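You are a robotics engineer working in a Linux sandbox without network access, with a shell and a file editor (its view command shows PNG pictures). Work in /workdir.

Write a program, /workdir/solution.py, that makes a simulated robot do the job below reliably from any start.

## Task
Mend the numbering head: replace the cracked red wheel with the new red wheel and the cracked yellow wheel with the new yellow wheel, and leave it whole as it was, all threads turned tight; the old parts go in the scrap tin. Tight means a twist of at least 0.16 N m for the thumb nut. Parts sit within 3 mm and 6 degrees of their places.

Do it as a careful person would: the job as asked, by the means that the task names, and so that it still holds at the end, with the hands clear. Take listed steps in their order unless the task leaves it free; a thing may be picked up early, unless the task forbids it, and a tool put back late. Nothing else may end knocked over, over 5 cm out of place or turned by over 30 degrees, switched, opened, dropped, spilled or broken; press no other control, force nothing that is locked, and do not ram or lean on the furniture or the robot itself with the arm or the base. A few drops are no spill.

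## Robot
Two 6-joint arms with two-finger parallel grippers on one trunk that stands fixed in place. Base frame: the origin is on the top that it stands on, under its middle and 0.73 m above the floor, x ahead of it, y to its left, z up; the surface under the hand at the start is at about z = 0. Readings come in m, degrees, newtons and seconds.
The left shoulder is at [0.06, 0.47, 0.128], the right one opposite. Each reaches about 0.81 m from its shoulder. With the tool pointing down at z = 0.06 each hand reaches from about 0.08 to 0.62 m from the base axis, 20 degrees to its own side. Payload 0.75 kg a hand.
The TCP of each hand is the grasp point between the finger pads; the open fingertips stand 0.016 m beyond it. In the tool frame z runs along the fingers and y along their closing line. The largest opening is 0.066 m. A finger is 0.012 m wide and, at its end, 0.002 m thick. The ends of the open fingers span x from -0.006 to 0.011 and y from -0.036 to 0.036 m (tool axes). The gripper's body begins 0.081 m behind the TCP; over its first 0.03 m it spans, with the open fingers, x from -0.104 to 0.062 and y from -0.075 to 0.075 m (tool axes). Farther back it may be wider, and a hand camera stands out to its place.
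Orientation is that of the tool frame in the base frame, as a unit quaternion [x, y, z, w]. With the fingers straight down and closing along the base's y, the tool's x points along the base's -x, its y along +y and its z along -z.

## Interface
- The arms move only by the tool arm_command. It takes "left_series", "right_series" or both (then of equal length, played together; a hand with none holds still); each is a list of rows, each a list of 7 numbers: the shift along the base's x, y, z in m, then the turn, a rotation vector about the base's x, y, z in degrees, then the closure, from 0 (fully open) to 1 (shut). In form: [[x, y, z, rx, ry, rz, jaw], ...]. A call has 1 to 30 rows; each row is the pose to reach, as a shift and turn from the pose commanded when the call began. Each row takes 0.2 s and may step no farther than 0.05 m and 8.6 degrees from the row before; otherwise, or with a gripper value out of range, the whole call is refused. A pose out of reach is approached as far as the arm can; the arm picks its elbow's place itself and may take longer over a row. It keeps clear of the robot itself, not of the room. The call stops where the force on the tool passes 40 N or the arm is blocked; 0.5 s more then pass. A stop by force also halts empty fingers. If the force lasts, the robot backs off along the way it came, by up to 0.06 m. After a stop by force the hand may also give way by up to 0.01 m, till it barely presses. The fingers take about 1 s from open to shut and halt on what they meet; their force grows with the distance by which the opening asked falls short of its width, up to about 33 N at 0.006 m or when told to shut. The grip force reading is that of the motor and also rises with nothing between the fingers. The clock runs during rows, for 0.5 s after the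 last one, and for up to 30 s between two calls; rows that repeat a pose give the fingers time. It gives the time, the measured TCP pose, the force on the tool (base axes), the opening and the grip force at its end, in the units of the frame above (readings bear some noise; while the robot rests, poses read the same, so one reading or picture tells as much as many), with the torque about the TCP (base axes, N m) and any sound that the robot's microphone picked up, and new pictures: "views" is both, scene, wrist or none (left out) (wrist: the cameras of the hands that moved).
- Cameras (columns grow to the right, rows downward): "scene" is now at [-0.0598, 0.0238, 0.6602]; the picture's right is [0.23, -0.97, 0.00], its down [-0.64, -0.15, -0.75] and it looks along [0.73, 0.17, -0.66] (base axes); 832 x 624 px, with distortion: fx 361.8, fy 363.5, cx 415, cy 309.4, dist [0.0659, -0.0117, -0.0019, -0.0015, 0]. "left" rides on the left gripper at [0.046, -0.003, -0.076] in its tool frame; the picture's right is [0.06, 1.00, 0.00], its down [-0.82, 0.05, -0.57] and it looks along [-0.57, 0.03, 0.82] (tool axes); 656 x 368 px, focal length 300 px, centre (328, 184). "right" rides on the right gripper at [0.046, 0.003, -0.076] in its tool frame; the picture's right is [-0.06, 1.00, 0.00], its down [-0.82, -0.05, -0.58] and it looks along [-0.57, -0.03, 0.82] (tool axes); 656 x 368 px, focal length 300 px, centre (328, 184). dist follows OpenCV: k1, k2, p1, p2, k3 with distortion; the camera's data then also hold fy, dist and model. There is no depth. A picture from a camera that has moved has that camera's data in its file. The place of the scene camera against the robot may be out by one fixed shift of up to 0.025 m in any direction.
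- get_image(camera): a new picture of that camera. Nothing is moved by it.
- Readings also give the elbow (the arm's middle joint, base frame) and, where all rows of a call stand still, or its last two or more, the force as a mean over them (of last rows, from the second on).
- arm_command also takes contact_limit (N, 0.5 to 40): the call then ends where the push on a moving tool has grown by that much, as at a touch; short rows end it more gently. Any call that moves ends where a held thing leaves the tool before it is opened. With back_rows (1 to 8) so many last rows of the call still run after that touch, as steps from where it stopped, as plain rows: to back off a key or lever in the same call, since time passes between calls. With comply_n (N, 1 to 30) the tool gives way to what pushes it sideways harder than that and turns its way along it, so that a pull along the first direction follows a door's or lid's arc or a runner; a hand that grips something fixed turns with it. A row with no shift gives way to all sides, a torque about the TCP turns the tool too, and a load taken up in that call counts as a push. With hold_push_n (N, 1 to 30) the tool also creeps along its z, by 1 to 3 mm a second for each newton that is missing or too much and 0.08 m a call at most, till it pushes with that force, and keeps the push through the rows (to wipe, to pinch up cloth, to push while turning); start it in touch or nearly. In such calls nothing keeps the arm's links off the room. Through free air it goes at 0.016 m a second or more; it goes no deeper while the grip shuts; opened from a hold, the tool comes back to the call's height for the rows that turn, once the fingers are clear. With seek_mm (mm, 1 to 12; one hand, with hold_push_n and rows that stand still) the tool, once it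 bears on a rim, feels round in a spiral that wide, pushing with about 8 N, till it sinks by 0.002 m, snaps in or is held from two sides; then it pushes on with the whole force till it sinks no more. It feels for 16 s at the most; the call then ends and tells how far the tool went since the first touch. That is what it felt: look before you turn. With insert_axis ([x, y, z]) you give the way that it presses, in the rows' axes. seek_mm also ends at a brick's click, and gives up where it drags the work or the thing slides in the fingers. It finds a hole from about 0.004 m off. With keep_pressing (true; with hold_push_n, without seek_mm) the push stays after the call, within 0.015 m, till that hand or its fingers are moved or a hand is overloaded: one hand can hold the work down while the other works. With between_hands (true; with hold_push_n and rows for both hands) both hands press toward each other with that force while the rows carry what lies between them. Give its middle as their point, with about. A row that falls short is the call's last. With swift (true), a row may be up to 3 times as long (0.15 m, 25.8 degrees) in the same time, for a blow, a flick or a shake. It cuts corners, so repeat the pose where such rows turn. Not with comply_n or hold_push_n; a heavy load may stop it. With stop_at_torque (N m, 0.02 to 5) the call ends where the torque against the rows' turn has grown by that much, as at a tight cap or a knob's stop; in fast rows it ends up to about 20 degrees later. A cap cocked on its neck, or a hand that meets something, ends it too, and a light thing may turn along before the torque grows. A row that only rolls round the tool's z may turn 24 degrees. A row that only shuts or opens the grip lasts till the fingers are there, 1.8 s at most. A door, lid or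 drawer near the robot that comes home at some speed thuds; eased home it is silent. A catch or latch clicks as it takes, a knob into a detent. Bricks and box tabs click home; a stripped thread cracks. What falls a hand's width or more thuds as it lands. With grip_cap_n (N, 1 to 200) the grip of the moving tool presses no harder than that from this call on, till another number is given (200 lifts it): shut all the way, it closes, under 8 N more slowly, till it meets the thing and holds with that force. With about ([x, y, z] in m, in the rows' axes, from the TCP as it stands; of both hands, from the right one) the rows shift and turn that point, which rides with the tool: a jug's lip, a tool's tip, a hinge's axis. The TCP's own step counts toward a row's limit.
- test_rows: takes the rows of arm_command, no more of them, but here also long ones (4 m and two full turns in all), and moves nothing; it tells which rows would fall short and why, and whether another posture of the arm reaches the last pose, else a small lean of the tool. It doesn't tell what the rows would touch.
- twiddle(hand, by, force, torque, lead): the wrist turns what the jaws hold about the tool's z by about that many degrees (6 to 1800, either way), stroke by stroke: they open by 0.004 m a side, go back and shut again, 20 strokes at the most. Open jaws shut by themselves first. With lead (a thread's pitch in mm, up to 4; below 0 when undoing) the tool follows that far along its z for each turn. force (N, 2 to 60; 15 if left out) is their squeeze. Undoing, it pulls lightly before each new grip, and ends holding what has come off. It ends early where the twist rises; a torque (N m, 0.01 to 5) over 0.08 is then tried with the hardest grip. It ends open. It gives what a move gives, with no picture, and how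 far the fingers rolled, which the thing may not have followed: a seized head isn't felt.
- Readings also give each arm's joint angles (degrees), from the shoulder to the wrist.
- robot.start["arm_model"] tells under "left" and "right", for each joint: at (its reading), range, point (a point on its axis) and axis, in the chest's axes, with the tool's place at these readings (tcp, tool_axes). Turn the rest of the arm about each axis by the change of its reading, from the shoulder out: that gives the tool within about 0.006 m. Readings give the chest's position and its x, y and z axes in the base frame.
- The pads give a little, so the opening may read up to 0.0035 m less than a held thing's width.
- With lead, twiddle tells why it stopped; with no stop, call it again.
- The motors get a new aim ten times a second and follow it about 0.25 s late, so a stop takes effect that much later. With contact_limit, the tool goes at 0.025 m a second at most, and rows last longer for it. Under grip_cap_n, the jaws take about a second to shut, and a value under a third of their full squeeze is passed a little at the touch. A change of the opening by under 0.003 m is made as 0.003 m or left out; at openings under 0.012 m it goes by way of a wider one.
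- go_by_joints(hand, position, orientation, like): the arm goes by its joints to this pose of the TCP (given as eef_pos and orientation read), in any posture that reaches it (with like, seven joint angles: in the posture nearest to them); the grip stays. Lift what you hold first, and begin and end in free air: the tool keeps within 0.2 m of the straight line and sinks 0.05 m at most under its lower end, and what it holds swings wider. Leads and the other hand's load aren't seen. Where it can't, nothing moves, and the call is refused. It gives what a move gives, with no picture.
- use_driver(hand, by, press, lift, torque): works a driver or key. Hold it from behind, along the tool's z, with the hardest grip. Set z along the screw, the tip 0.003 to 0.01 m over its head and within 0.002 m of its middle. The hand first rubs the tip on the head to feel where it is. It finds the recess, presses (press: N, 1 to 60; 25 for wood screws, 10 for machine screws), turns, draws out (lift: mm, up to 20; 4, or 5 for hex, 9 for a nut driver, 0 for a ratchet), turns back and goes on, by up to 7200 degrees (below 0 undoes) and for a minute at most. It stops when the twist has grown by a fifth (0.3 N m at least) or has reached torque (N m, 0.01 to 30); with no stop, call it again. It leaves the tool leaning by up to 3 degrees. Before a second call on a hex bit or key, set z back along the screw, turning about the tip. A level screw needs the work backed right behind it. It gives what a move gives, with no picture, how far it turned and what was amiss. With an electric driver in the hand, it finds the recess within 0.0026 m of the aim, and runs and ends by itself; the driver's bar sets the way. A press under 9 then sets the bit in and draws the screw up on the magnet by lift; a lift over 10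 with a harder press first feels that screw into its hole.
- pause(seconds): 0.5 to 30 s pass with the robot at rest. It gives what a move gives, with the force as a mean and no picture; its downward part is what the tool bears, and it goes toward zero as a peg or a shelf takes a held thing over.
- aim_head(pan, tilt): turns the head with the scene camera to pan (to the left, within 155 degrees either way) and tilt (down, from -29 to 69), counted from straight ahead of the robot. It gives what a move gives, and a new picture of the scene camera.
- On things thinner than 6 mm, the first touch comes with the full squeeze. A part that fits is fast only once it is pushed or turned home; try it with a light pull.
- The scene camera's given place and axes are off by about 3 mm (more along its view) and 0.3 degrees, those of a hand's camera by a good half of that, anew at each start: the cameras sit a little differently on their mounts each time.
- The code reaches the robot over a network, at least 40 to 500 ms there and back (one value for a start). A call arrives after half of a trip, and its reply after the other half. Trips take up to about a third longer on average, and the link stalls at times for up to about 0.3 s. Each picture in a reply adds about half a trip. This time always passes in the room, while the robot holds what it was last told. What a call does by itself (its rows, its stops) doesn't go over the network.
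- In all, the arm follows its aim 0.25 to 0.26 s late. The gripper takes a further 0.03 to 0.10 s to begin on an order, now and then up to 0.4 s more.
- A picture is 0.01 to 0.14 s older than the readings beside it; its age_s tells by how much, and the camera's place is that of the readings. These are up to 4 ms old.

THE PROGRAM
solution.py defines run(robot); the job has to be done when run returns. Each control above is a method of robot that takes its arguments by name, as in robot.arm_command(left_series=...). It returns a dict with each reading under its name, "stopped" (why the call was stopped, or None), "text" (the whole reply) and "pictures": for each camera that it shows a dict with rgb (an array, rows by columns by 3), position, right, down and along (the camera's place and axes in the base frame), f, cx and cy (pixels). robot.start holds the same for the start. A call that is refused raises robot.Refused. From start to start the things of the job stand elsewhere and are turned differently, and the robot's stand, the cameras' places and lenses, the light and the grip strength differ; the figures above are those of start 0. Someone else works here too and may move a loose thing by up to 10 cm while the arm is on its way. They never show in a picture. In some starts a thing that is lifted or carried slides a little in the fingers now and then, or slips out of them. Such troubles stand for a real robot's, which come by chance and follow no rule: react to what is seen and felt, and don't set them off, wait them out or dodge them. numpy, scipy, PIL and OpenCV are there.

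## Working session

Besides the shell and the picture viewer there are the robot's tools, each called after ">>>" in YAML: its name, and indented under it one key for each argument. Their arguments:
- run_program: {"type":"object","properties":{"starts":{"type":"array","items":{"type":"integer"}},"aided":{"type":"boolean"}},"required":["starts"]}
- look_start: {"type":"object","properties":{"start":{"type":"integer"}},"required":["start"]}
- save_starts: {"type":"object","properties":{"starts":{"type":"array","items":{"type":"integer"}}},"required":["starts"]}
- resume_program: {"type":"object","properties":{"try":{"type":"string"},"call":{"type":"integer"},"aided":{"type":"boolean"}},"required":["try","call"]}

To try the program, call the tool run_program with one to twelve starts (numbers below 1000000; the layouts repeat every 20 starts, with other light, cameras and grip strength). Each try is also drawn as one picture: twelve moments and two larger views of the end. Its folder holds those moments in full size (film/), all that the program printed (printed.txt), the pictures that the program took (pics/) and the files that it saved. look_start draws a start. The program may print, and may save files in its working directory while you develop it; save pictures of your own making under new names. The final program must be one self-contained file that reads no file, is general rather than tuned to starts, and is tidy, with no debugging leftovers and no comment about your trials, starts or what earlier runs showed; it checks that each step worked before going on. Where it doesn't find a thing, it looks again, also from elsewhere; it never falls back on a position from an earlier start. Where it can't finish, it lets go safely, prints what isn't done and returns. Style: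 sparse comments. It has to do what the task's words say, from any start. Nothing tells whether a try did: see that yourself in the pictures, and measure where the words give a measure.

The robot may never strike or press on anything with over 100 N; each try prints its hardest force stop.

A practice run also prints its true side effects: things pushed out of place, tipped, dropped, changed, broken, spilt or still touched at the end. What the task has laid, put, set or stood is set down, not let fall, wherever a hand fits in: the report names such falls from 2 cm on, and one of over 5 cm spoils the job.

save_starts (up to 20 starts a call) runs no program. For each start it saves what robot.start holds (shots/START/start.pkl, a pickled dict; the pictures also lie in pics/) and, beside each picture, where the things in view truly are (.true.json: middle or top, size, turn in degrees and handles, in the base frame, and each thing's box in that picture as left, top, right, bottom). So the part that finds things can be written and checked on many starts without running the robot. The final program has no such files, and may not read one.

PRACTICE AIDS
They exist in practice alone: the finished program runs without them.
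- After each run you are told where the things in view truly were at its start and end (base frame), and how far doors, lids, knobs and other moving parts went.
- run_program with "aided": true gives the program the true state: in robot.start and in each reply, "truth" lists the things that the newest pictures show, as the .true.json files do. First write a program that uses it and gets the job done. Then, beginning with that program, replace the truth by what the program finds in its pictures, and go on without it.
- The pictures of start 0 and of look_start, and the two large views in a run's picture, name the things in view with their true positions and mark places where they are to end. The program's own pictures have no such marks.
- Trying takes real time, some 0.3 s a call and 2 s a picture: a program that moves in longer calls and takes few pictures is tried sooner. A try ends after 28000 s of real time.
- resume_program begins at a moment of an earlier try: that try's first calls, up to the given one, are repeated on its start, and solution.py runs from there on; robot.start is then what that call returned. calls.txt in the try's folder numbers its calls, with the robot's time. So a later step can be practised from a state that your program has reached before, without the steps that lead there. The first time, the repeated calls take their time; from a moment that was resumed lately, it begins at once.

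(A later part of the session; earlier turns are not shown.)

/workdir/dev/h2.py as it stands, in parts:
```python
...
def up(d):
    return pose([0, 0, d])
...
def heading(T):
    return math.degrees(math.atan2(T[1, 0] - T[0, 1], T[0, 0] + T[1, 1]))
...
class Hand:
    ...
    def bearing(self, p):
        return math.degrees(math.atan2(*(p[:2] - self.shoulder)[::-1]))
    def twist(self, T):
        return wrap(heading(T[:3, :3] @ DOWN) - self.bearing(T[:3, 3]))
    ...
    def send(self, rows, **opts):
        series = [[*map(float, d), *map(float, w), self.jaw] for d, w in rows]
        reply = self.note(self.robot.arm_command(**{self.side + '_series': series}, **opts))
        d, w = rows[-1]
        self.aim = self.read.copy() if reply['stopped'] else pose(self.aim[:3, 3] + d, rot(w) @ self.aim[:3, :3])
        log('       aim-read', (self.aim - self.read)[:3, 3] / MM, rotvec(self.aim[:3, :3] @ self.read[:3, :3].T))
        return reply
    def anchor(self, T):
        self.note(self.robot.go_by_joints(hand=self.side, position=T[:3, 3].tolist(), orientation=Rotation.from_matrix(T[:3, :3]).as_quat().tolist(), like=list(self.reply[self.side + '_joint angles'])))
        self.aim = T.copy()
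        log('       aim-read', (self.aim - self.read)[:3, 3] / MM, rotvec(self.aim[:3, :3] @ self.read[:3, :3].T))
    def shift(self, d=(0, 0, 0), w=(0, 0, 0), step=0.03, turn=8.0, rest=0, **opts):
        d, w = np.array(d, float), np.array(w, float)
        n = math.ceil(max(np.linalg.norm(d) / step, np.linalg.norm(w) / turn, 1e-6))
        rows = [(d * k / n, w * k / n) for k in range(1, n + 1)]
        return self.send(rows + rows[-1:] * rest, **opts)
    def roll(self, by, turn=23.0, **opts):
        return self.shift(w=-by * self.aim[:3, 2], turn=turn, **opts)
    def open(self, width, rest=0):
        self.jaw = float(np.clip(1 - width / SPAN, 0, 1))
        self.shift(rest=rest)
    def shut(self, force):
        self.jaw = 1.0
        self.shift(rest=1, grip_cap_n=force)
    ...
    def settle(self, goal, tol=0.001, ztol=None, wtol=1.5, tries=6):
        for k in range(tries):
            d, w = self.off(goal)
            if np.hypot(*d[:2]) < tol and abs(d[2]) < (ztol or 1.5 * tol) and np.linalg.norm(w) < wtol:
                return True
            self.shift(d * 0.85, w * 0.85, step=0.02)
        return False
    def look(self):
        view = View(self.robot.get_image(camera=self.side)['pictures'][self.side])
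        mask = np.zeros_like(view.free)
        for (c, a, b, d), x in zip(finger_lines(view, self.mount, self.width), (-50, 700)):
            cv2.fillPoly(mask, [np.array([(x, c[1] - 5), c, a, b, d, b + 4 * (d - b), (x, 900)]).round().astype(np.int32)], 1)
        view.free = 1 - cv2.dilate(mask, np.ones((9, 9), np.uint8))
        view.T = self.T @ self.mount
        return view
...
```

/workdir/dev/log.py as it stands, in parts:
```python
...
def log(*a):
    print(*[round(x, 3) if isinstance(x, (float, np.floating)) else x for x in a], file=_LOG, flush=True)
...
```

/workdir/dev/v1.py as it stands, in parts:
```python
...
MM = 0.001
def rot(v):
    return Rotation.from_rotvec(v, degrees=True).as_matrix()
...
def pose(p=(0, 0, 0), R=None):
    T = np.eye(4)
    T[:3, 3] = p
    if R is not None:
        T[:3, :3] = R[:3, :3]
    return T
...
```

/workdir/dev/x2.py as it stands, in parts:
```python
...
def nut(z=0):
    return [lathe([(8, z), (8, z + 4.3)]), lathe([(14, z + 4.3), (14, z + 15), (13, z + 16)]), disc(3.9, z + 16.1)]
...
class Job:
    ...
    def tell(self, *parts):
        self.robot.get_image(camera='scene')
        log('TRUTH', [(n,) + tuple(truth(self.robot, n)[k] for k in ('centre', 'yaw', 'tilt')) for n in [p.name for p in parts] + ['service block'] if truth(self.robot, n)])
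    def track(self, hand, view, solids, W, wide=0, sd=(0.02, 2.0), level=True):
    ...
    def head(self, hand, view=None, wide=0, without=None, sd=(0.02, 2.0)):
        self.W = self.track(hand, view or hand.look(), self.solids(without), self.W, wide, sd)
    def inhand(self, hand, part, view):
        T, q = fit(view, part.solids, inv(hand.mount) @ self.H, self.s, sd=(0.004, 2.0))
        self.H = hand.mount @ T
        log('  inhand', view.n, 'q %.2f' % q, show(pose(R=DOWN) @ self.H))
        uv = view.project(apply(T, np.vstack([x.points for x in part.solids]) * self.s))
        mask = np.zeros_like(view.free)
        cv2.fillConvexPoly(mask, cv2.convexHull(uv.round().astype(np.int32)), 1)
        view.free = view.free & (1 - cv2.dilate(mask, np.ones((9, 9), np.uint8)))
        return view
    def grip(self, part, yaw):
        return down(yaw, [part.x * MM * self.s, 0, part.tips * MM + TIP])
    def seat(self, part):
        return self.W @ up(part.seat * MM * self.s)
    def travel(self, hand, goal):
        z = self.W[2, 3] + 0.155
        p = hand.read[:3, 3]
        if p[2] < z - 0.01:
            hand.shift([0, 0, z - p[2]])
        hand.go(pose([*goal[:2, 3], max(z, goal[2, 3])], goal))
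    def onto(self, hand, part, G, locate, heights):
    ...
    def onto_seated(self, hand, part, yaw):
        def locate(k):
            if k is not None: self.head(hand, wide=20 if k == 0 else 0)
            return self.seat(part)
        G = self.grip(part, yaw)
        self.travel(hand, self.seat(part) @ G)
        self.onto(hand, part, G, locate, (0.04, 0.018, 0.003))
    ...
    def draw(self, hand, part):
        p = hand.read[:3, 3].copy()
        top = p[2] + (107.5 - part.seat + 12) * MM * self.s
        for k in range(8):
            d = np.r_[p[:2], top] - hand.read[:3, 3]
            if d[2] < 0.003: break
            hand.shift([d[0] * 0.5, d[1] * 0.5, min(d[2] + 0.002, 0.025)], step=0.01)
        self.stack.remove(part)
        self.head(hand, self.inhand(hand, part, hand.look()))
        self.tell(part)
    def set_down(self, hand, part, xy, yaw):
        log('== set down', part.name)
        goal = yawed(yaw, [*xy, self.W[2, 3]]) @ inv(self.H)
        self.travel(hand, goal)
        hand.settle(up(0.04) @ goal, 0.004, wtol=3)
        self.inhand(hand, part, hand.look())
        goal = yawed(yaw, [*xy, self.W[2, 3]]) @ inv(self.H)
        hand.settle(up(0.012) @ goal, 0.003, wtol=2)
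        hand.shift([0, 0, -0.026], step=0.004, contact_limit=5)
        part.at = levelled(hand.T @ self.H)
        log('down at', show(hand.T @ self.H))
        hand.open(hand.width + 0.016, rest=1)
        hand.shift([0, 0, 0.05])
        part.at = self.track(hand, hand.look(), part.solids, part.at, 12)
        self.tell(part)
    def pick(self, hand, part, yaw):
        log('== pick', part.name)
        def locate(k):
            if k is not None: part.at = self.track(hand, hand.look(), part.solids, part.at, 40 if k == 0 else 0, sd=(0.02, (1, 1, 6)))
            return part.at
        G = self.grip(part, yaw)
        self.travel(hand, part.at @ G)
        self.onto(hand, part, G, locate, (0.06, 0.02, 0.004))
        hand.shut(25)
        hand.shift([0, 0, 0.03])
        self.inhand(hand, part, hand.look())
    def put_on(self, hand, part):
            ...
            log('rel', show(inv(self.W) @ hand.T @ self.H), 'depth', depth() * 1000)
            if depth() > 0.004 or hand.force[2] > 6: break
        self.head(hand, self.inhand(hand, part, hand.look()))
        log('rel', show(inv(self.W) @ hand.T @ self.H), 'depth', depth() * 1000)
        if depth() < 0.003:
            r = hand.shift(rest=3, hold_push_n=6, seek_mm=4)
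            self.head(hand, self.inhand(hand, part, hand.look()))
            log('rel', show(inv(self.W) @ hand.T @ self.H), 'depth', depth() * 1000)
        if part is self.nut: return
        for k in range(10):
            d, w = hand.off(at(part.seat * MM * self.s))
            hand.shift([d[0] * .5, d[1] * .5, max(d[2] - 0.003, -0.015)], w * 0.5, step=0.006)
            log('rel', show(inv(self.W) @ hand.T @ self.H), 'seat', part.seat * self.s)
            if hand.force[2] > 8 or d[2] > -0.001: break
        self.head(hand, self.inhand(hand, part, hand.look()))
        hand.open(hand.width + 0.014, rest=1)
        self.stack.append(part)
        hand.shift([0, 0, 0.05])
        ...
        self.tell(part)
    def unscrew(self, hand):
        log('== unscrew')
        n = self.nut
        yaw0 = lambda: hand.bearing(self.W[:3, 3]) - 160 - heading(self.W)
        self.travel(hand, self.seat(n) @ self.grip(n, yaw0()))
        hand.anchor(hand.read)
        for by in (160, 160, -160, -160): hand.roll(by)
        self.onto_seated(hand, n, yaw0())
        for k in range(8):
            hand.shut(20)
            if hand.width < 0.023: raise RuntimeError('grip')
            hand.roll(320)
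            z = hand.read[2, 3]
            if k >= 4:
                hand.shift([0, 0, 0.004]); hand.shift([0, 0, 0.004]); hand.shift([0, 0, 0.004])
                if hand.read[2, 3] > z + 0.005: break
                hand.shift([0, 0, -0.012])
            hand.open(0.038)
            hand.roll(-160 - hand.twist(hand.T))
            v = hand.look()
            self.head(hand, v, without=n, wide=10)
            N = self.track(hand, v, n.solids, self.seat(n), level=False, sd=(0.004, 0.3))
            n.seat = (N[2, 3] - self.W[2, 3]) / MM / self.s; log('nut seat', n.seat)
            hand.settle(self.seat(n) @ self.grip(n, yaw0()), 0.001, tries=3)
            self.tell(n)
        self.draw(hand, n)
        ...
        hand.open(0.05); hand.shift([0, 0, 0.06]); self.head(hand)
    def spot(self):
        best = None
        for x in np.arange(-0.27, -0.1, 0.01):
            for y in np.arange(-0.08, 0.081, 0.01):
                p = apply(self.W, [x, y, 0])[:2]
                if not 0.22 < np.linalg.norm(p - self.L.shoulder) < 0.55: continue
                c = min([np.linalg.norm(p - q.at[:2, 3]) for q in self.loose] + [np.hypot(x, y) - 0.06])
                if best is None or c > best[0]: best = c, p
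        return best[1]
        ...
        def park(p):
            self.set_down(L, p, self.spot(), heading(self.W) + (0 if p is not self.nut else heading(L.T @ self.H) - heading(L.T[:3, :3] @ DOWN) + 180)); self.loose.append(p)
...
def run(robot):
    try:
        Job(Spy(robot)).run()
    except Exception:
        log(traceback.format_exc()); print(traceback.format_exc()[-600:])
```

```bash
cd /workdir; cat > dev/lg.py <<'E'
import sys,re
f=sys.argv[1]; a=int(sys.argv[2]) if len(sys.argv)>2 else 0; b=int(sys.argv[3]) if len(sys.argv)>3 else 10**9
n=0; out=[]
for l in open(f'runs/{f}/log.txt'):
    m=re.match(r'\s+#(\d+)',l)
    if m: n=int(m.group(1))
    if not a<=n<=b: continue
    l=l.rstrip()
    if 'aim-read' in l and out: out[-1]+=' A'+re.sub(r'\s+',' ',l.split('aim-read')[1]); continue
    l=re.sub(r'(?<![\d.])-?0\.0(?!\d)','0',l).replace(', ',' ').replace("'","")
    l=re.sub(r'\s+',' ',l); l=re.sub(r'\{stopped in.*','',l)
    out.append(l)
print('\n'.join(x[:230] for x in out))
E
python dev/lg.py 011_start1 6 200
```

```text
 #7 10 L (9r [0 0 0 0 -1.6 -187.5 0]) > p [341.6 146.3 186.0] z [-1.8 0.9] yaw 176.7 F [-1.6 2.4 0.5] Tz -0.02 w 65.9/0 A [ 1.44 -2.66 3.23] [-1.36 -1.82 -0.89]
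 #8 11 L (4r [2.6 5.7 -24.9 -1.3 -0.7 -24.9 0]) > p [344.1 147.4 159.7] z [-1.3 -0.1] yaw 151.0 F [1.7 -1.8 -0.5] Tz 0.04 w 65.9/0 A [1.54 1.99 4.61] [-1.73 -1.54 -0.12]
 #9 12 L go_by_joints > p [343.8 148.3 156.4] z [-1.7 0.4] yaw 150.9 F [0.1 0.2 0.5] Tz 0.02 w 65.9/0 {hand: left position: [0.3441 0.1474 0.1597] orientation: [0.9681641177281113 -0.2500423857768882 -0.011001864974183082 0.004000
 #10 14 L (7r [0 0 0 3.7 0.4 160.0 0]) > p [343.7 148.1 154.3] z [-1.8 0.5] yaw -49.8 F [-0.1 0.4 0.9] Tz -0.03 w 65.9/0 A [ 0.4 -0.7 5.4] [-0.57 -0.47 0.84]
 #11 16 L (7r [0 0 0 3.7 0.4 160.0 0]) > p [343.3 147.8 153.8] z [-2.0 0.4] yaw 110.4 F [0.4 -1.1 0.8] Tz -0.02 w 65.9/0 A [ 0.8 -0.4 5.9] [-0.5 -0.63 0.68]
 #12 18 L (7r [0 0 0 -3.7 -0.4 -160.0 0]) > p [343.5 148.6 153.8] z [-1.8 0.5] yaw -48.2 F [-0.2 0 1.1] Tz 0.02 w 65.9/0 A [ 0.6 -1.2 5.9] [-0.69 -0.43 -0.8 ]
 #13 21 L (7r [0 0 0 -3.7 -0.4 -160.0 0]) > p [342.8 148.5 153.9] z [-2.0 0.5] yaw 151.5 F [0 0.3 0.7] Tz 0.02 w 65.9/0 A [ 1.3 -1.1 5.8] [-0.65 -0.66 -0.46]
 #14 22 L (1r [1.4 3.5 7.2 -0.4 -1.1 0.3 0]) > p [343.2 150.6 152.6] z [-1.8 0.9] yaw 151.0 F [1.6 -1.9 -0.5] Tz 0 w 65.9/0 A [ 2.3 0.35 14.28] [-1.44 -1.55 0.29]
 #15 23 L (1r [0 0 0 0 0 0 0.4]) > p [343.5 150.4 153.9] z [-1.7 0.8] yaw 151.0 F [1.6 -2.2 0] Tz 0.01 w 39.0/0 A [ 2. 0.55 12.98] [-1.3 -1.47 0.29]
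 #16 24 L (1r [0.6 1.4 5.3 -0.6 -0.7 0.6 0.4]) > p [344.2 151.5 157.6] z [-1.1 0.5] yaw 151.5 F [2.0 -1.4 -1.2] Tz 0 w 39.0/0 A [ 1.9 0.85 14.54] [-1.57 -1.53 0.45]
 track 17 q 0.73 [341.8 151.6 7.7 0 0 -85.5] skew [ 0.4 -0.51 0. ]
 #18 25 L (1r [-2.0 0.1 -15.2 -0.3 -0.4 0.2 0.4]) > p [344.3 152.5 143.4] z [-0.3 0.1] yaw 151.9 F [1.5 -1.3 0] Tz 0.01 w 39.0/0 A [-0.25 -0.05 13.51] [-1.49 -1.17 0.26]
 #19 26 L (1r [-2.1 -0.8 -3.2 0 0.3 -0.1 0.4]) > p [343.5 152.3 142.6] z [-0.4 -0.3] yaw 152.0 F [0.7 -2.1 0.3] Tz 0.01 w 39.0/0 A [-1.57 -0.61 11.15] [-1.13 -0.99 0.03]
 #20 27 L (1r [-1.4 -0.6 -2.5 0.3 0.2 -0.2 0.4]) > p [343.3 152.4 141.4] z [-0.4 -0.3] yaw 152.0 F [0.6 -1.9 0.6] Tz -0.04 w 39.0/0 A [-2.82 -1.29 9.87] [-0.83 -0.8 -0.2 ]
 #21 28 L (1r [-1.3 -0.7 -1.5 0.3 0.2 -0.2 0.4]) > p [341.1 151.2 140.8] z [-0.5 0] yaw 151.6 F [1.8 -1.0 0.1] Tz -0.02 w 39.0/0 A [-1.9 -0.76 9.01] [-0.78 -0.67 -0.07]
 track 22 q 0.71 [341.9 151.8 7.1 0 0 -85.2] skew [ 0.68 -0.61 -0. ]
 #23 29 L (1r [0.7 0.5 -14.2 0 0.4 0.3 0.4]) > p [341.1 150.4 132.0] z [-0.3 -0.3] yaw 151.8 F [0.1 -0.2 0.5] Tz -0.03 w 39.0/0 A [-1.18 0.52 3.65] [-0.49 -0.13 0.1 ]
 #24 30 L (1r [0.7 1.2 -6.7 0.2 0.5 0.2 0.4]) > p [340.0 150.4 126.3] z [-0.9 0] yaw 151.6 F [0.6 0 1.6] Tz 0.01 w 39.0/0 A [0.63 1.68 2.68] [-0.53 -0.25 0.41]
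 #25 31 L (1r [1.6 1.2 -1.8 0 0 0.3 0.4]) > p [342.3 153.1 124.1] z [-1.1 0] yaw 152.2 F [-0.2 0.1 0.8] Tz 0.02 w 39.0/0 A [-0.03 0.14 3.05] [-0.55 -0.39 0.12]
 #26 32 L (1r [-0.3 -1.1 0 0 -0.1 -0.2 0.4]) > p [342.3 153.0 124.0] z [-0.9 0] yaw 152.2 F [-0.4 -0.1 -0.4] Tz 0.02 w 39.0/0 A [-0.33 -0.9 3.19] [-0.55 -0.4 -0.09]
 track 27 q 0.71 [342.0 151.4 6.9 0 0 -85.3] skew [ 0.65 -0.7 0. ]
 #28 33 L (1r [-0.3 -1.4 -2.6 0.1 0 -0.3 0.4]) > p [343.1 152.2 120.9] z [-1.1 0] yaw 151.9 F [0.8 -0.3 0.7] Tz 0.01 w 39.0/0 A [-1.39 -1.47 3.69] [-0.5 -0.51 -0.05]
 #29 34 L (1r [-0.9 -0.7 0 0.1 -0.1 0 0.4]) > p [342.6 152.8 120.5] z [-1.2 0.1] yaw 151.9 F [1.1 -0.7 1.5] Tz 0.05 w 39.0/0 A [-1.84 -2.76 4.12] [-0.48 -0.71 -0.07]
 #30 35 L (1r [-0.5 -1.2 0.4 0 -0.2 0 0.4]) > p [341.3 151.8 120.0] z [-0.9 0.2] yaw 152.0 F [-0.1 -0.1 0.8] Tz -0.01 w 39.0/0 A [-1.05 -2.97 4.99] [-0.61 -0.62 -0.19]
at grip [-0.5 -0.7 20.6 -0.1 0.1 -122.7]
 #31 36 L (2r [0 0 0 0 0 0 1.0]) > p [342.1 151.6 119.6] z [-0.7 0.2] yaw 152.1 F [1.0 -0.7 1.0] Tz 0.02 w 26.1/19 {grip_cap_n: 20} A [-1.85 -2.77 5.39] [-0.56 -0.4 -0.3 ]
 #32 40 L (14r [0 0 0 1.5 2.2 320.0 1.0]) > p [342.2 151.6 120.4] z [-0.5 0.3] yaw 111.1 F [0.3 1.1 8.0] Tz -0.03 w 25.3/19 A [-1.95 -2.77 4.59] [-0.71 -0.2 0.7 ]
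 #33 41 L (1r [0 0 0 0 0 0 0.4]) > p [342.3 152.1 120.4] z [-0.4 0.4] yaw 111.4 F [-0.5 0.6 -0.2] Tz -0.02 w 38.2/0 A [-2.05 -3.27 4.59] [-0.81 -0.14 0.35]
 #34 45 L (14r [0 0 0 -1.5 -2.2 -319.8 0.4]) > p [341.2 150.8 120.1] z [-0.8 0.1] yaw 152.7 F [0.3 -0.4 0.2] Tz 0.01 w 38.2/0 A [-0.95 -1.97 4.89] [-0.47 -0.54 -0.76]
 track 35 q 0.70 [342.0 151.7 7.0 0 0 -85.1] skew [ 0.61 -0.83 0. ]
 track 35 q 0.76 [340.5 152.6 97.9 0 0 -85.1] skew [ 0.61 -0.83 0. ]
nut seat 93.972
 #36 46 L (1r [0.7 0.7 -0.6 0.1 0.2 -1.0 0.4]) > p [341.2 150.6 120.1] z [-0.7 0.1] yaw 151.5 F [-0.1 0.2 1.6] Tz 0 w 38.2/0 A [-0.27 -1.04 4.27] [-0.34 -0.25 -0.56]
 #37 47 L (1r [0.7 0.9 -0.6 0.1 0.3 0 0.4]) > p [340.1 151.6 118.6] z [-1.2 0.5] yaw 151.0 F [-1.2 0.7 0.2] Tz 0.03 w 38.2/0 A [ 1.52 -1.15 5.14] [-0.68 -0.46 -0.06]
 #38 48 L (1r [1.6 0 0.6 -0.3 -0.1 0.4 0.4]) > p [340.2 151.9 118.2] z [-1.3 0.5] yaw 151.0 F [-0.5 0 -0.6] Tz 0 w 38.2/0 A [ 3.04 -1.4 6.18] [-0.85 -0.74 0.37]
TRUTH [(thumb nut [0.341 0.149 0.108] -146.0 0) (service block [0.341 0.149 0.058] -87.0 0)]
 #40 50 L (2r [0 0 0 0 0 0 1.0]) > p [340.6 152.4 118.1] z [-1.3 0.6] yaw 151.1 F [-1.0 1.0 -0.2] Tz 0.03 w 25.8/18 {grip_cap_n: 20} A [ 2.64 -1.9 6.28] [-0.96 -0.71 0.25]
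 #41 53 L (14r [0 0 0 3.1 2.3 320.0 1.0]) > p [341.9 153.2 118.7] z [-1.4 0.6] yaw 110.6 F [-1.6 3.2 6.4] Tz -0.07 w 25.8/18 A [ 1.34 -2.7 5.68] [-0.96 -0.86 0.79]
 #42 55 L (1r [0 0 0 0 0 0 0.4]) > p [341.7 153.8 118.8] z [-1.4 0.7] yaw 110.9 F [-0.7 0.4 0.2] Tz -0.03 w 37.8/0 A [ 1.54 -3.3 5.58] [-1.05 -0.79 0.47]
 #43 59 L (14r [0 0 0 -3.1 -2.3 -319.2 0.4]) > p [342.0 152.9 118.0] z [-1.3 0.4] yaw 152.9 F [-0.7 0.6 0.4] Tz 0.02 w 37.8/0 A [ 1.24 -2.4 6.38] [-0.85 -0.75 -0.77]
 track 44 q 0.72 [342.1 151.3 7.0 0 0 -85.4] skew [ 0.74 -1.15 0. ]
 track 44 q 0.80 [340.4 152.2 99.4 0 0 -85.4] skew [ 0.74 -1.15 0. ]
nut seat 95.521
 #45 60 L (1r [0.1 -1.4 2.4 -0.1 0 -1.2 0.4]) > p [341.5 152.9 118.4] z [-1.5 0.6] yaw 151.4 F [-1.9 1.7 0.1] Tz 0.03 w 37.8/0 A [ 1.83 -3.76 8.42] [-1.1 -0.91 -0.44]
 #46 61 L (1r [0.5 -1.4 2.1 -0.2 -0.2 0.1 0.4]) > p [342.6 152.4 120.4] z [-1.3 0.3] yaw 151.3 F [-0.8 1.9 -1.0] Tz -0.02 w 37.8/0 A [ 1.25 -4.63 8.52] [-1.03 -0.91 -0.23]
 #47 62 L (1r [-0.4 -0.9 0.4 0 0 0.2 0.4]) > p [342.6 152.4 120.5] z [-1.3 0.3] yaw 151.3 F [-1.6 1.4 0.3] Tz 0 w 37.8/0 A [ 0.83 -5.56 8.82] [-1. -0.93 -0.04]
TRUTH [(thumb nut [0.341 0.149 0.109] 174.0 0) (service block [0.341 0.149 0.058] -87.0 0)]
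 #49 64 L (2r [0 0 0 0 0 0 1.0]) > p [342.3 151.4 120.6] z [-1.2 0.3] yaw 151.4 F [-0.4 1.4 -0.1] Tz 0.01 w 25.9/18 {grip_cap_n: 20} A [ 1.13 -4.56 8.72] [-0.98 -0.82 -0.15]
 #50 67 L (14r [0 0 0 2.3 3.7 320.0 1.0]) > p [342.4 151.5 121.0] z [-1.3 0.5] yaw 110.8 F [-1.7 2.9 3.2] Tz -0.03 w 25.9/18 A [ 1.03 -4.66 8.32] [-1.15 -0.92 0.47]
 #51 69 L (1r [0 0 0 0 0 0 0.4]) > p [342.1 152.5 121.2] z [-1.2 0.8] yaw 111.1 F [-0.8 0.9 -0.1] Tz -0.01 w 38.1/0 A [ 1.33 -5.66 8.12] [-1.5 -0.82 0.15]
 #52 73 L (14r [0 0 0 -2.3 -3.7 -319.5 0.4]) > p [342.3 149.3 121.1] z [-1.1 0.4] yaw 152.9 F [0 0.4 0.5] Tz 0 w 38.1/0 A [ 1.13 -2.46 8.22] [-1.06 -0.69 -1.16]
 track 53 q 0.72 [342.1 151.5 7.3 0 0 -85.1] skew [ 0.8 -0.9 -0. ]
 track 53 q 0.80 [340.3 152.5 100.1 0 0 -85.1] skew [ 0.8 -0.9 -0. ]
nut seat 96.03
 #54 74 L (1r [-0.2 1.9 0.5 -0.2 0.1 -1.2 0.4]) > p [341.8 148.3 120.8] z [-1.2 0] yaw 150.9 F [0.5 -1.9 1.3] Tz 0.03 w 38.1/0 A [1.44 0.4 8.97] [-0.83 -0.68 -0.35]
 #55 75 L (1r [0.2 2.7 0.7 0.2 0 0.5 0.4]) > p [340.9 149.7 119.8] z [-1.3 0.3] yaw 150.6 F [1.6 -1.7 -0.4] Tz -0.02 w 38.1/0 A [ 2.56 1.7 10.69] [-1.04 -0.81 0.52]
 #56 76 L (1r [1.0 1.5 1.6 -0.2 -0.1 0.8 0.4]) > p [341.3 151.6 118.5] z [-1.4 0.5] yaw 151.1 F [0.9 -1.5 0] Tz -0.03 w 38.1/0 A [ 3.15 1.32 13.55] [-1.33 -1.02 0.76]
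TRUTH [(thumb nut [0.341 0.149 0.11] 134.0 0) (service block [0.341 0.149 0.058] -87.0 0)]
 #58 78 L (2r [0 0 0 0 0 0 1.0]) > p [341.3 152.0 118.5] z [-1.4 0.5] yaw 151.3 F [1.4 -2.0 0.1] Tz -0.01 w 26.1/19 {grip_cap_n: 20} A [ 3.15 0.92 13.55] [-1.33 -1.02 0.62]
 #59 81 L (14r [0 0 0 2.2 4.8 320.0 1.0]) > p [342.1 152.5 119.7] z [-1.7 0.2] yaw 110.8 F [-0.3 -1.8 1.1] Tz -0.05 w 26.1/19 A [ 2.35 0.42 12.35] [-1.03 -1.29 1.13]
 #60 82 L (1r [0 0 0 0 0 0 0.4]) > p [342.0 152.7 119.7] z [-1.7 0.3] yaw 111.3 F [0.8 -1.4 -0.2] Tz 0.01 w 38.1/0 A [ 2.45 0.22 12.35] [-1.19 -1.32 0.56]
 #61 86 L (14r [0 0 0 -2.2 -4.8 -319.7 0.4]) > p [342.7 154.0 119.0] z [-1.6 0.6] yaw 152.9 F [0.9 -0.4 -1.4] Tz 0.03 w 38.1/0 A [ 1.75 -1.08 13.05] [-1.5 -1.23 -0.74]
 track 62 q 0.71 [342.4 151.1 7.1 0 0 -85.3] skew [ 0.72 -1.2 0. ]
 track 62 q 0.80 [340.7 151.9 101.8 0 0 -85.3] skew [ 0.72 -1.2 0. ]
nut seat 97.888
 #63 87 L (1r [-0.3 -2.4 3.6 -0.2 -0.2 -1.2 0.4]) > p [342.8 154.2 120.9] z [-1.7 0.7] yaw 151.4 F [-1.0 0.6 -0.7] Tz -0.01 w 38.1/0 A [ 1.38 -3.72 14.77] [-1.74 -1.54 -0.4 ]
 #64 88 L (1r [-0.4 -2.6 2.0 -0.2 -0.3 0.1 0.4]) > p [342.4 152.7 122.0] z [-1.4 0.7] yaw 151.0 F [0.6 0 -0.8] Tz -0.04 w 38.1/0 A [ 1.43 -4.82 15.68] [-1.98 -1.51 0.06]
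 #65 89 L (1r [0 -1.3 1.1 -0.2 0 0.4 0.4]) > p [342.2 151.9 122.3] z [-1.4 0.5] yaw 151.5 F [0.2 1.3 -0.5] Tz -0.02 w 38.1/0 A [ 1.61 -5.36 16.45] [-1.98 -1.6 0.01]
TRUTH [(thumb nut [0.341 0.149 0.111] 95.0 0) (service block [0.341 0.149 0.058] -87.0 0)]
 #67 91 L (2r [0 0 0 0 0 0 1.0]) > p [342.2 151.6 122.4] z [-1.4 0.5] yaw 151.5 F [0 0.6 -0.3] Tz -0.02 w 26.2/19 {grip_cap_n: 20} A [ 1.61 -5.06 16.35] [-1.98 -1.6 0.01]
 #68 94 L (14r [0 0 0 -1.0 8.4 319.9 1.0]) > p [342.5 151.8 123.4] z [-1.4 0.4] yaw 111.0 F [-1.2 1.6 0.7] Tz -0.04 w 26.2/19 A [ 1.31 -5.26 15.35] [-1.9 -1.57 0.49]
 #69 95 L (1r [0 0 4.0 0 0 0 1.0]) > p [342.2 152.0 123.8] z [-1.5 0.5] yaw 111.5 F [-0.4 1.0 -13.0] Tz -0.01 w 26.2/19 A [ 1.61 -5.46 18.95] [-1.96 -1.67 0.01]
 #70 96 L (1r [0 0 4.0 0 0 0 1.0]) > p [341.2 152.8 125.9] z [-1.9 0.9] yaw 111.5 F [-0.1 0.3 -13.3] Tz -0.01 w 26.2/19 A [ 2.61 -6.26 20.85] [-2.38 -2.08 0.02]
 #71 97 L (1r [0 0 4.0 0 0 0 1.0]) > p [340.6 152.8 127.5] z [-2.1 1.0] yaw 111.4 F [0.1 0.2 -13.8] Tz -0.05 w 26.2/20 A [ 3.21 -6.26 23.25] [-2.51 -2.27 0.09]
 #72 98 L (1r [0 0 -12.0 0 0 0 1.0]) > p [340.1 151.5 128.1] z [-1.9 0.9] yaw 111.3 F [-3.3 4.9 3.8] Tz -0.06 w 26.2/18 A [ 3.71 -4.96 10.65] [-2.38 -2.08 0.18]
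 #73 99 L (1r [0 0 0 0 0 0 0.4]) > p [343.7 148.2 127.9] z [-0.9 -0.1] yaw 111.3 F [0 0 0.8] Tz -0.02 w 38.1/0 A [ 0.11 -1.66 10.85] [-1.42 -1.07 0.17]
 #74 102 L (14r [0 0 0 1.0 -8.4 -319.8 0.4]) > p [343.8 147.3 127.4] z [-0.8 -0.4] yaw 152.3 F [0.7 -1.2 -0.3] Tz 0.02 w 38.1/0 A [ 0.01 -0.76 11.35] [-1.12 -1. -0.78]
 track 75 q 0.72 [340.3 150.3 7.2 0 0 -87.7] skew [ 0.88 -0.91 -0. ]
 track 75 q 0.82 [338.3 151.3 102.0 0 0 -87.7] skew [ 0.88 -0.91 -0. ]
nut seat 98.059
 #76 104 L (1r [-3.0 2.5 -3.3 0.4 0.4 -0.9 0.4]) > p [341.0 149.8 123.5] z [-1.3 0.1] yaw 150.7 F [0.9 -1.9 0.1] Tz 0 w 38.1/0 A [-0.19 -0.75 11.91] [-1.2 -1.06 -0.05]
TRUTH [(thumb nut [0.339 0.148 0.112] 51.0 0) (service block [0.339 0.148 0.058] -90.0 0)]
 #78 106 L (2r [0 0 0 0 0 0 1.0]) > p [340.6 150.5 123.0] z [-1.5 0.3] yaw 150.6 F [1.3 -2.0 0.2] Tz 0.01 w 25.9/17 {grip_cap_n: 20} A [ 0.21 -1.45 12.41] [-1.37 -1.25 0.06]
 #79 109 L (14r [0 0 0 1.2 6.1 319.9 1.0]) > p [340.7 149.8 123.5] z [-1.1 0] yaw 110.0 F [3.3 -3.2 1.3] Tz -0.06 w 25.3/17 A [ 0.11 -0.75 11.91] [-1.06 -0.92 0.58]
 #80 110 L (1r [0 0 4.0 0 0 0 1.0]) > p [340.7 149.8 123.6] z [-1.2 0.1] yaw 110.6 F [3.6 -4.1 -4.3] Tz 0.03 w 25.3/18 A [ 0.11 -0.75 15.81] [-1.22 -0.95 0.01]
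 #81 111 L (1r [0 0 4.0 0 0 0 1.0]) > p [339.6 151.1 124.8] z [-1.5 0.5] yaw 110.6 F [1.8 -3.2 -8.6] Tz -0.03 w 25.3/18 A [ 1.21 -2.05 18.61] [-1.57 -1.27 0.01]
 #82 112 L (1r [0 0 4.0 0 0 0 1.0]) > p [338.9 151.9 125.3] z [-1.8 0.7] yaw 110.6 F [1.5 -2.3 -10.2] Tz -0.05 w 25.3/17 A [ 1.91 -2.85 22.11] [-1.77 -1.55 0.02]
 #83 113 L (1r [0 0 -12.0 0 0 0 1.0]) > p [339.4 149.6 124.2] z [-1.3 0.1] yaw 110.5 F [0.7 -0.9 1.8] Tz -0.02 w 25.3/18 A [ 1.41 -0.55 11.21] [-1.19 -1.11 0.1 ]
 #84 114 L (1r [0 0 0 0 0 0 0.4]) > p [339.5 149.6 124.2] z [-1.3 0.2] yaw 110.5 F [1.2 -1.4 0.5] Tz -0.02 w 38.1/0 A [ 1.31 -0.55 11.21] [-1.28 -1.05 0.1 ]
 #85 118 L (14r [0 0 0 -1.2 -6.1 -319.4 0.4]) > p [339.2 150.2 122.6] z [-1.4 0.2] yaw 151.9 F [2.0 -2.1 0.2] Tz 0.07 w 38.1/0 A [ 1.61 -1.15 12.81] [-1.33 -1.15 -0.67]
 track 86 q 0.71 [338.9 150.0 7.2 0 0 -88.7] skew [ 0.76 -1.15 0. ]
 track 86 q 0.82 [337.2 151.1 103.9 0 0 -88.7] skew [ 0.76 -1.15 0. ]
nut seat 99.943
 #87 119 L (1r [-0.2 -0.1 2.3 0.1 0 -0.7 0.4]) > p [338.0 151.7 122.5] z [-1.6 0.7] yaw 150.7 F [-0.4 0.3 -0.8] Tz 0.01 w 38.1/0 A [ 2.57 -2.79 15.26] [-1.66 -1.4 -0.15]
 #88 120 L (1r [0.8 -1.4 2.4 -0.2 -0.2 0.3 0.4]) > p [338.7 150.6 124.1] z [-1.6 0.4] yaw 150.7 F [0.2 0.4 -1.5] Tz 0.01 w 38.1/0 A [ 2.65 -3.1 16.09] [-1.64 -1.59 0.2 ]
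TRUTH [(thumb nut [0.338 0.148 0.113] 3.0 0) (service block [0.338 0.148 0.058] -91.0 0)]
 #90 122 L (2r [0 0 0 0 0 0 1.0]) > p [338.9 150.5 125.7] z [-1.6 0.4] yaw 150.7 F [-0.1 0 -0.3] Tz -0.04 w 25.1/19 {grip_cap_n: 20} A [ 2.45 -3. 14.49] [-1.64 -1.59 0.2 ]
 #91 125 L (14r [0 0 0 -0.2 6.9 319.9 1.0]) > p [339.1 150.3 126.1] z [-1.5 0.3] yaw 110.4 F [0.8 0.1 0.7] Tz -0.05 w 25.1/19 A [ 2.25 -2.8 14.09] [-1.55 -1.49 0.51]
 #92 126 L (1r [0 0 4.0 0 0 0 1.0]) > p [338.9 150.7 127.0] z [-1.5 0.5] yaw 110.7 F [-0.1 -0.3 -0.2] Tz -0.03 w 25.1/19 A [ 2.45 -3.2 17.19] [-1.71 -1.52 0.19]
 #93 127 L (1r [0 0 4.0 0 0 0 1.0]) > p [338.9 150.8 129.4] z [-1.6 0.5] yaw 110.8 F [0.3 0.1 -1.7] Tz -0.01 w 25.1/19 A [ 2.45 -3.3 18.79] [-1.77 -1.62 0.1 ]
 #94 128 L (1r [0 0 4.0 0 0 0 1.0]) > p [338.8 150.8 133.6] z [-1.6 0.5] yaw 110.8 F [0.8 -0.5 -1.9] Tz -0.06 w 25.1/19 A [ 2.55 -3.3 18.59] [-1.77 -1.62 0.1 ]
 #95 129 L (3r [0 0 20.9 0 0 0 1.0]) > p [339.6 150.3 154.9] z [-1.6 0.5] yaw 110.8 F [0.7 0.1 -2.5] Tz -0.04 w 25.1/19 A [ 1.75 -2.8 18.19] [-1.77 -1.62 0.1 ]
 inhand 96 q 0.82 [2.0 0.1 -21.8 0.2 0.4 122.8]
 track 96 q 0.78 [339.2 150.9 8.4 0 0 -89.1] skew [ 0.45 -0.19 -0. ]
TRUTH [(thumb nut [0.338 0.148 0.143] -37.0 1) (service block [0.338 0.148 0.058] -91.0 0)]
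== set down thumb nut
 #98 132 L (6r [-83.1 197.3 8.5 -1.0 -0.6 -19.9 1.0]) > p [261.4 340.9 179.0] z [-0.7 -1.7] yaw 91.1 F [1.0 -0.9 -0.3] Tz 0.02 w 25.1/19 A [-3.18 3.91 2.58] [-0.5 -0.75 -0.16]
 #99 134 L (5r [-4.2 5.7 -92.5 1.4 0.1 -0.2 1.0]) > p [254.6 350.6 87.2] z [-0.2 -0.9] yaw 91.0 F [-0.5 -0.5 0.9] Tz 0.05 w 25.1/19 A [-0.56 -0.09 1.93] [ 0.03 -0.18 -0.23]
 #100 134 L (1r [1.6 -2.5 -14.4 0.7 0.5 -0.1 1.0]) > p [257.8 349.8 73.3] z [-0.9 -0.3] yaw 91.0 F [0 0.8 0.3] Tz 0 w 25.1/20 A [-2.17 -1.84 1.4 ] [ 0.04 -0.33 -0.31]
 inhand 101 q 0.78 [1.8 0.1 -22.3 1.5 0.6 122.9]
 #102 136 L (2r [-1.1 -2.1 -26.1 1.2 0.1 -0.2 1.0]) > p [256.2 348.2 47.2] z [-1.0 0.8] yaw 90.6 F [0.9 0.1 0.3] Tz 0.01 w 25.1/19 A [-1.64 -2.38 1.43] [ 0.23 -0.32 -0.18]
 #103 137 L (1r [0.3 -0.8 -3.9 0.4 0 0.1 1.0]) > p [255.4 347.7 42.4] z [-1.2 1.7] yaw 90.6 F [-0.6 0.1 0.3] Tz -0.01 w 25.1/19 A [-0.56 -2.67 2.33] [-0.31 -0.54 -0.09]
 #104 139 L (7r [0 0 -26.0 0 0 0 1.0]) > p [253.8 346.5 24.7] z [-0.9 1.7] yaw 90.8 F [2.0 -1.5 1.8] Tz 0.01 w 25.1/19 {contact_limit: 5} stopped in row 7 (left hand): the force on the tool changed by as much as was asked; the com
down at [253.5 349.1 2.5 -0.1 -0.5 -146.3]
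 #105 140 L (2r [0 0 0 0 0 0 0.4]) > p [253.0 346.4 24.9] z [-1.1 1.6] yaw 91.0 F [1.3 -0.4 -0.4] Tz -0.02 w 41.1/0 A [ 0.8 0.1 -0.2] [ 0.08 -0.24 -0.17]
 #106 141 L (2r [0 0 50.0 0 0 0 0.4]) > p [249.2 347.6 70.2] z [-2.0 2.1] yaw 90.9 F [-0.4 0.3 -1.2] Tz 0 w 41.1/0 A [ 4.6 -1.1 4.5] [-0.4 -1.06 -0.09]
 track 107 q 0.71 [253.2 352.3 -6.1 0 0 -146.4] skew [-0.23 -0.42 0. ]
TRUTH [(thumb nut [0.254 0.345 0.014] -57.0 0) (service block [0.338 0.148 0.058] -91.0 0)]
```

```bash
cd /workdir; python dev/lg.py 011_start0 48 200 | grep -v "^ track\|0.4\]) >" | cut -c1-200; for r in runs/011*; do echo $r $(stat -c '%y' $r/solution.py | cut -c12-19) $(stat -c '%y' $r/printed.txt | cut -c12-19); done
```

```text
 #49 61 L (2r [0 0 0 0 0 0 1.0]) > p [349.1 24.3 121.7] z [0.4 0] yaw 142.7 F [-1.6 2.7 -0.3] Tz -0.01 w 25.8/18 {grip_cap_n: 20} A [ 1.19 -3.07 10.57] [-1.29 -0.68 0.18]
 #50 65 L (14r [0 0 0 -5.8 7.2 319.9 1.0]) > p [350.1 24.4 122.1] z [0.2 0] yaw 102.3 F [-0.5 2.0 6.2] Tz -0.04 w 25.5/17 A [ 0.19 -3.17 10.17] [-1.31 -0.88 0.5 ]
nut seat 97.268
TRUTH [(thumb nut [0.352 0.028 0.114] 93.0 0) (service block [0.352 0.028 0.063] -93.0 0)]
 #58 74 L (2r [0 0 0 0 0 0 1.0]) > p [352.1 21.5 121.5] z [0.8 -0.8] yaw 142.7 F [2.6 -2.1 0.4] Tz 0 w 25.5/19 {grip_cap_n: 20} A [-2.63 -2.56 17.77] [-1.65 -0.94 0.21]
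 #59 78 L (14r [0 0 0 -9.9 13.5 319.6 1.0]) > p [350.5 20.6 122.2] z [0.9 -0.9] yaw 102.2 F [3.0 -2.7 2.7] Tz -0.06 w 25.3/19 A [-1.03 -1.66 17.07] [-1.55 -0.85 0.69]
nut seat 98.222
TRUTH [(thumb nut [0.352 0.028 0.115] 54.0 0) (service block [0.352 0.028 0.063] -93.0 0)]
 #67 87 L (2r [0 0 0 0 0 0 1.0]) > p [351.6 22.0 124.5] z [0.9 -0.8] yaw 142.6 F [1.1 -1.9 -0.7] Tz 0.01 w 25.8/19 {grip_cap_n: 20} A [-0.11 -1.18 21.79] [-2.03 -1.33 -0.07]
 #68 90 L (14r [0 0 0 -12.6 15.8 319.4 1.0]) > p [350.4 21.2 125.4] z [1.1 -1.0] yaw 101.4 F [4.2 -3.7 0.6] Tz -0.06 w 25.5/19 A [ 1.09 -0.38 20.89] [-1.83 -1.15 1.03]
 #69 91 L (1r [0 0 4.0 0 0 0 1.0]) > p [349.6 22.1 126.1] z [0.8 -0.6] yaw 101.9 F [1.0 0.1 -9.7] Tz -0.05 w 25.5/19 A [ 1.89 -1.28 24.19] [-2.2 -1.45 0.55]
 #70 92 L (1r [0 0 4.0 0 0 0 1.0]) > p [348.7 23.3 127.0] z [0.7 -0.3] yaw 101.9 F [-1.3 0.2 -11.2] Tz -0.04 w 25.5/19 A [ 2.79 -2.48 27.29] [-2.59 -1.57 0.55]
 #71 93 L (1r [0 0 4.0 0 0 0 1.0]) > p [348.4 23.8 131.6] z [0.6 -0.2] yaw 102.0 F [-0.9 2.9 -13.2] Tz -0.04 w 25.3/18 A [ 3.09 -2.98 26.69] [-2.66 -1.66 0.46]
 #72 95 L (3r [0 0 22.4 0 0 0 1.0]) > p [349.6 21.9 167.6] z [1.2 -1.3] yaw 102.2 F [-0.4 0.3 -0.3] Tz -0.02 w 0.7/0 stopped in row 3 (left hand): the held thing left the tool; the commanded pose is n
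 inhand 73 q 0.37 [1.7 -0.9 -20.6 -0.2 -0.1 124.2]
TRUTH [(thumb nut [0.353 0.028 0.116] 29.0 0) (service block [0.353 0.028 0.063] -92.0 0)]
== set down thumb nut
 #75 98 L (8r [-80.0 270.8 -2.3 -0.1 -0.7 -12.3 1.0]) > p [271.0 292.1 172.5] z [1.5 -2.5] yaw 89.9 F [0.1 -0.8 0.3] Tz -0.01 w 0.7/0 A [-1.39 0.58 -7.25] [ 0.82 -0.08 -0.06]
 #76 100 L (5r [-1.2 0.5 -86.4 1.1 -0.4 0 1.0]) > p [268.4 294.3 91.9] z [2.3 -1.9] yaw 90.0 F [0.2 0.2 0.7] Tz -0.02 w 0.7/0 A [ 0.03 -1.12 -13.01] [ 1.37 0.26 -0.19]
 #77 100 L (1r [1.0 -1.4 -17.9 0.6 0.2 -0.1 1.0]) > p [270.0 293.5 73.7] z [1.9 -1.3] yaw 89.7 F [0.9 0.6 1.0] Tz -0.03 w 0.7/0 A [ -0.53 -1.7 -12.66] [ 1.35 0.18 -0. ]
 inhand 78 q 0.15 [1.7 -1.0 -20.5 -0.2 -0.1 124.2]
 #79 102 L (2r [-0.4 -0.7 -26.3 0.1 0 0.1 1.0]) > p [268.8 292.7 46.8] z [1.9 -1.2] yaw 89.7 F [1.0 0.4 0.7] Tz -0.02 w 0.7/0 A [ 0.24 -1.63 -12.03] [1.34 0.07 0.12]
 #80 104 L (7r [0 0 -26.0 0 0 0 1.0]) > p [269.8 291.7 27.1] z [2.0 -1.2] yaw 89.5 F [0.3 0.2 1.2] Tz -0.02 w 0/26 {contact_limit: 5} stopped in row 7 (left hand): the force on the tool changed by as 
down at [270.9 293.3 6.6 -0.1 0 -146.3]
 #81 105 L (2r [0 0 0 0 0 0 0.8]) > p [269.9 292.1 27.2] z [1.9 -1.1] yaw 89.4 F [-0.6 0.2 0.3] Tz 0 w 16.1/0 A [-0.1 -0.4 -0.1] [-0.08 -0.08 0.16]
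 #82 106 L (2r [0 0 50.0 0 0 0 0.8]) > p [267.0 294.6 71.2] z [1.2 -0.4] yaw 89.5 F [-0.1 0.7 -1.1] Tz 0.02 w 16.1/0 A [ 2.8 -2.9 5.9] [-0.81 -0.81 -0.01]
Traceback (most recent call last):
 File "solution.py" line 572 in run
 Job(Spy(robot)).run()
 ~~~~~~~~~~~~~~~~~~~^^
 File "solution.py" line 555 in run
 self.unscrew(L); free = self.nut.seat; park(self.nut)
 ~~~~^^^^^^^^^^
 File "solution.py" line 554 in park
 self.set_down(L p self.spot() heading(self.W) + (0 if p is not self.nut else heading(L.T @ self.H) - heading(L.T[:3 :3] @ DOWN) + 180)); self.loose.append(p)
 ~~~~~~~~~~~~~^^^^^^^^^^^^^^^^^^^^^^^^^^^^^^^^^^^^^^^^^^^^^^^^^^^^^^^^^^^^^^^^^^^^^^^^^^^^^^^^^^^^^^^^^^^^^^^^^^^^^^^^^^^^^^^^^^^^^^^^^^^^^^
 File "solution.py" line 434 in set_down
 part.at = self.track(hand hand.look() part.solids part.at 12)
 ~~~~~~~~~~^^^^^^^^^^^^^^^^^^^^^^^^^^^^^^^^^^^^^^^^^^^^^
 File "solution.py" line 367 in track
 if q < 0.45: raise RuntimeError(lost)
 ^^^^^^^^^^^^^^^^^^^^^^^^^^
RuntimeError: lost

runs/011_start0 05:47:36 05:51:23
runs/011_start1 05:47:36 05:47:36
```

```bash
cd /workdir; python - <<'E'
s=open('dev/h2.py').read()
s=s.replace("""        self.aim = self.read.copy() if reply['stopped'] else pose(self.aim[:3, 3] + d, rot(w) @ self.aim[:3, :3])
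""","""        self.aim = pose(self.aim[:3, 3] + d, rot(w) @ self.aim[:3, :3])
        if reply['stopped']:
            self.aim = self.read.copy() if 'measured one' in reply['stopped'] else pose(self.read[:3, 3], self.aim)
""")
s=s.replace("""        return self.send(rows + rows[-1:] * rest, **opts)""","""        return self.send(rows + rows[-1:] * rest, **opts)
    def rise(self, z):
        for _ in range(4):
            if self.read[2, 3] < z - 0.005:
                self.shift([0, 0, z + 0.008 - self.read[2, 3]], step=0.025)""")
open('dev/h2.py','w').write(s)
s=open('dev/x2.py').read()
a=s.index("    def unscrew("); b=s.index("    def spot(")
s=s[:a]+'''    def recentre(self, hand, twist):
        n = self.nut
        hand.open(0.038)
        hand.roll(twist - hand.twist(hand.T))
        v = hand.look()
        self.head(hand, v, without=n, wide=10)
        N = self.track(hand, v, n.solids, self.seat(n), level=False, sd=(0.004, 0.3))
        n.seat = (N[2, 3] - self.W[2, 3]) / MM / self.s; log('nut seat', n.seat)
        hand.settle(up(0.001) @ self.seat(n) @ self.grip(n, hand.bearing(self.W[:3, 3]) + twist - heading(self.W)), 0.0013, ztol=0.003, wtol=3, tries=3)
    def unscrew(self, hand):
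        log('== unscrew')
        n = self.nut
        yaw0 = lambda: hand.bearing(self.W[:3, 3]) - 160 - heading(self.W)
        self.travel(hand, self.seat(n) @ self.grip(n, yaw0()))
        hand.anchor(hand.read)
        self.onto_seated(hand, n, yaw0())
        for k in range(10):
            hand.shut(20)
            if hand.width < 0.023: raise RuntimeError('grip')
            hand.roll(320)
            z = hand.read[2, 3]
            if k >= 4:
                r = hand.shift([0, 0, 0.036], step=0.00121, contact_limit=4)
                if hand.read[2, 3] > z + 0.005 and hand.force[2] > -6: break
            self.recentre(hand, -160)
        self.draw(hand, n)
    def screw(self, hand):
        log('== screw')
        n = self.nut
        self.stack.append(n)
        for k in range(10):
            t0 = hand.twist(hand.T)
            for half in (0.5, 1):
                r = hand.roll((-160 - hand.twist(hand.T)) * half, turn=10, stop_at_torque=0.1)
                if r['stopped']: break
            if r['stopped']:
                for j in range(10):
                    hand.roll(-2, rest=2)
                    if abs(hand.torque[2]) > 0.32: break
                self.tell(n)
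                if abs(hand.torque[2]) > 0.2: break
            self.recentre(hand, 160)
            self.tell(n)
            hand.shut(25)
        hand.open(0.04); hand.rise(0.17); self.head(hand)
'''+s[b:]
s=s.replace("free = self.nut.seat; park(self.nut)\n        return\n","free = self.nut.seat; park(self.nut)\n")
s=s.replace("""        z = self.W[2, 3] + 0.155
        p = hand.read[:3, 3]
        if p[2] < z - 0.01:
            hand.shift([0, 0, z - p[2]])
""","""        z = self.W[2, 3] + 0.165
        hand.rise(z)
""")
s=s.replace("""            hand.shift([d[0] * 0.5, d[1] * 0.5, min(d[2] + 0.002, 0.025)], step=0.01)
""","""            hand.shift([d[0] * 0.5, d[1] * 0.5, min(d[2] + 0.008, 0.03)], step=0.004, contact_limit=7)
        else: raise RuntimeError('stuck')
""")
s=s.replace("""        self.H = hand.mount @ T
""","""        if q < 0.45 or hand.width < 0.02: raise RuntimeError('not held')
        self.H = hand.mount @ T
""")
s=s.replace("hand.shift([0, 0, 0.05])","hand.rise(hand.read[2, 3] + 0.04)").replace("hand.shift([0, 0, 0.03])","hand.rise(hand.read[2, 3] + 0.025)")
s=s.replace("""        if part is self.nut: return
""","""        if depth() < 0.002: raise RuntimeError('not on')
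        if part is self.nut: return
""")
s=s.replace("print(traceback.format_exc()[-600:])","print(traceback.format_exc()[-60:])")
open('dev/x2.py','w').write(s)
E
cat dev/v1.py dev/h2.py dev/log.py dev/x2.py > solution.py; python -c "import solution"; rm -f log.txt
```

```text
(no output)
```

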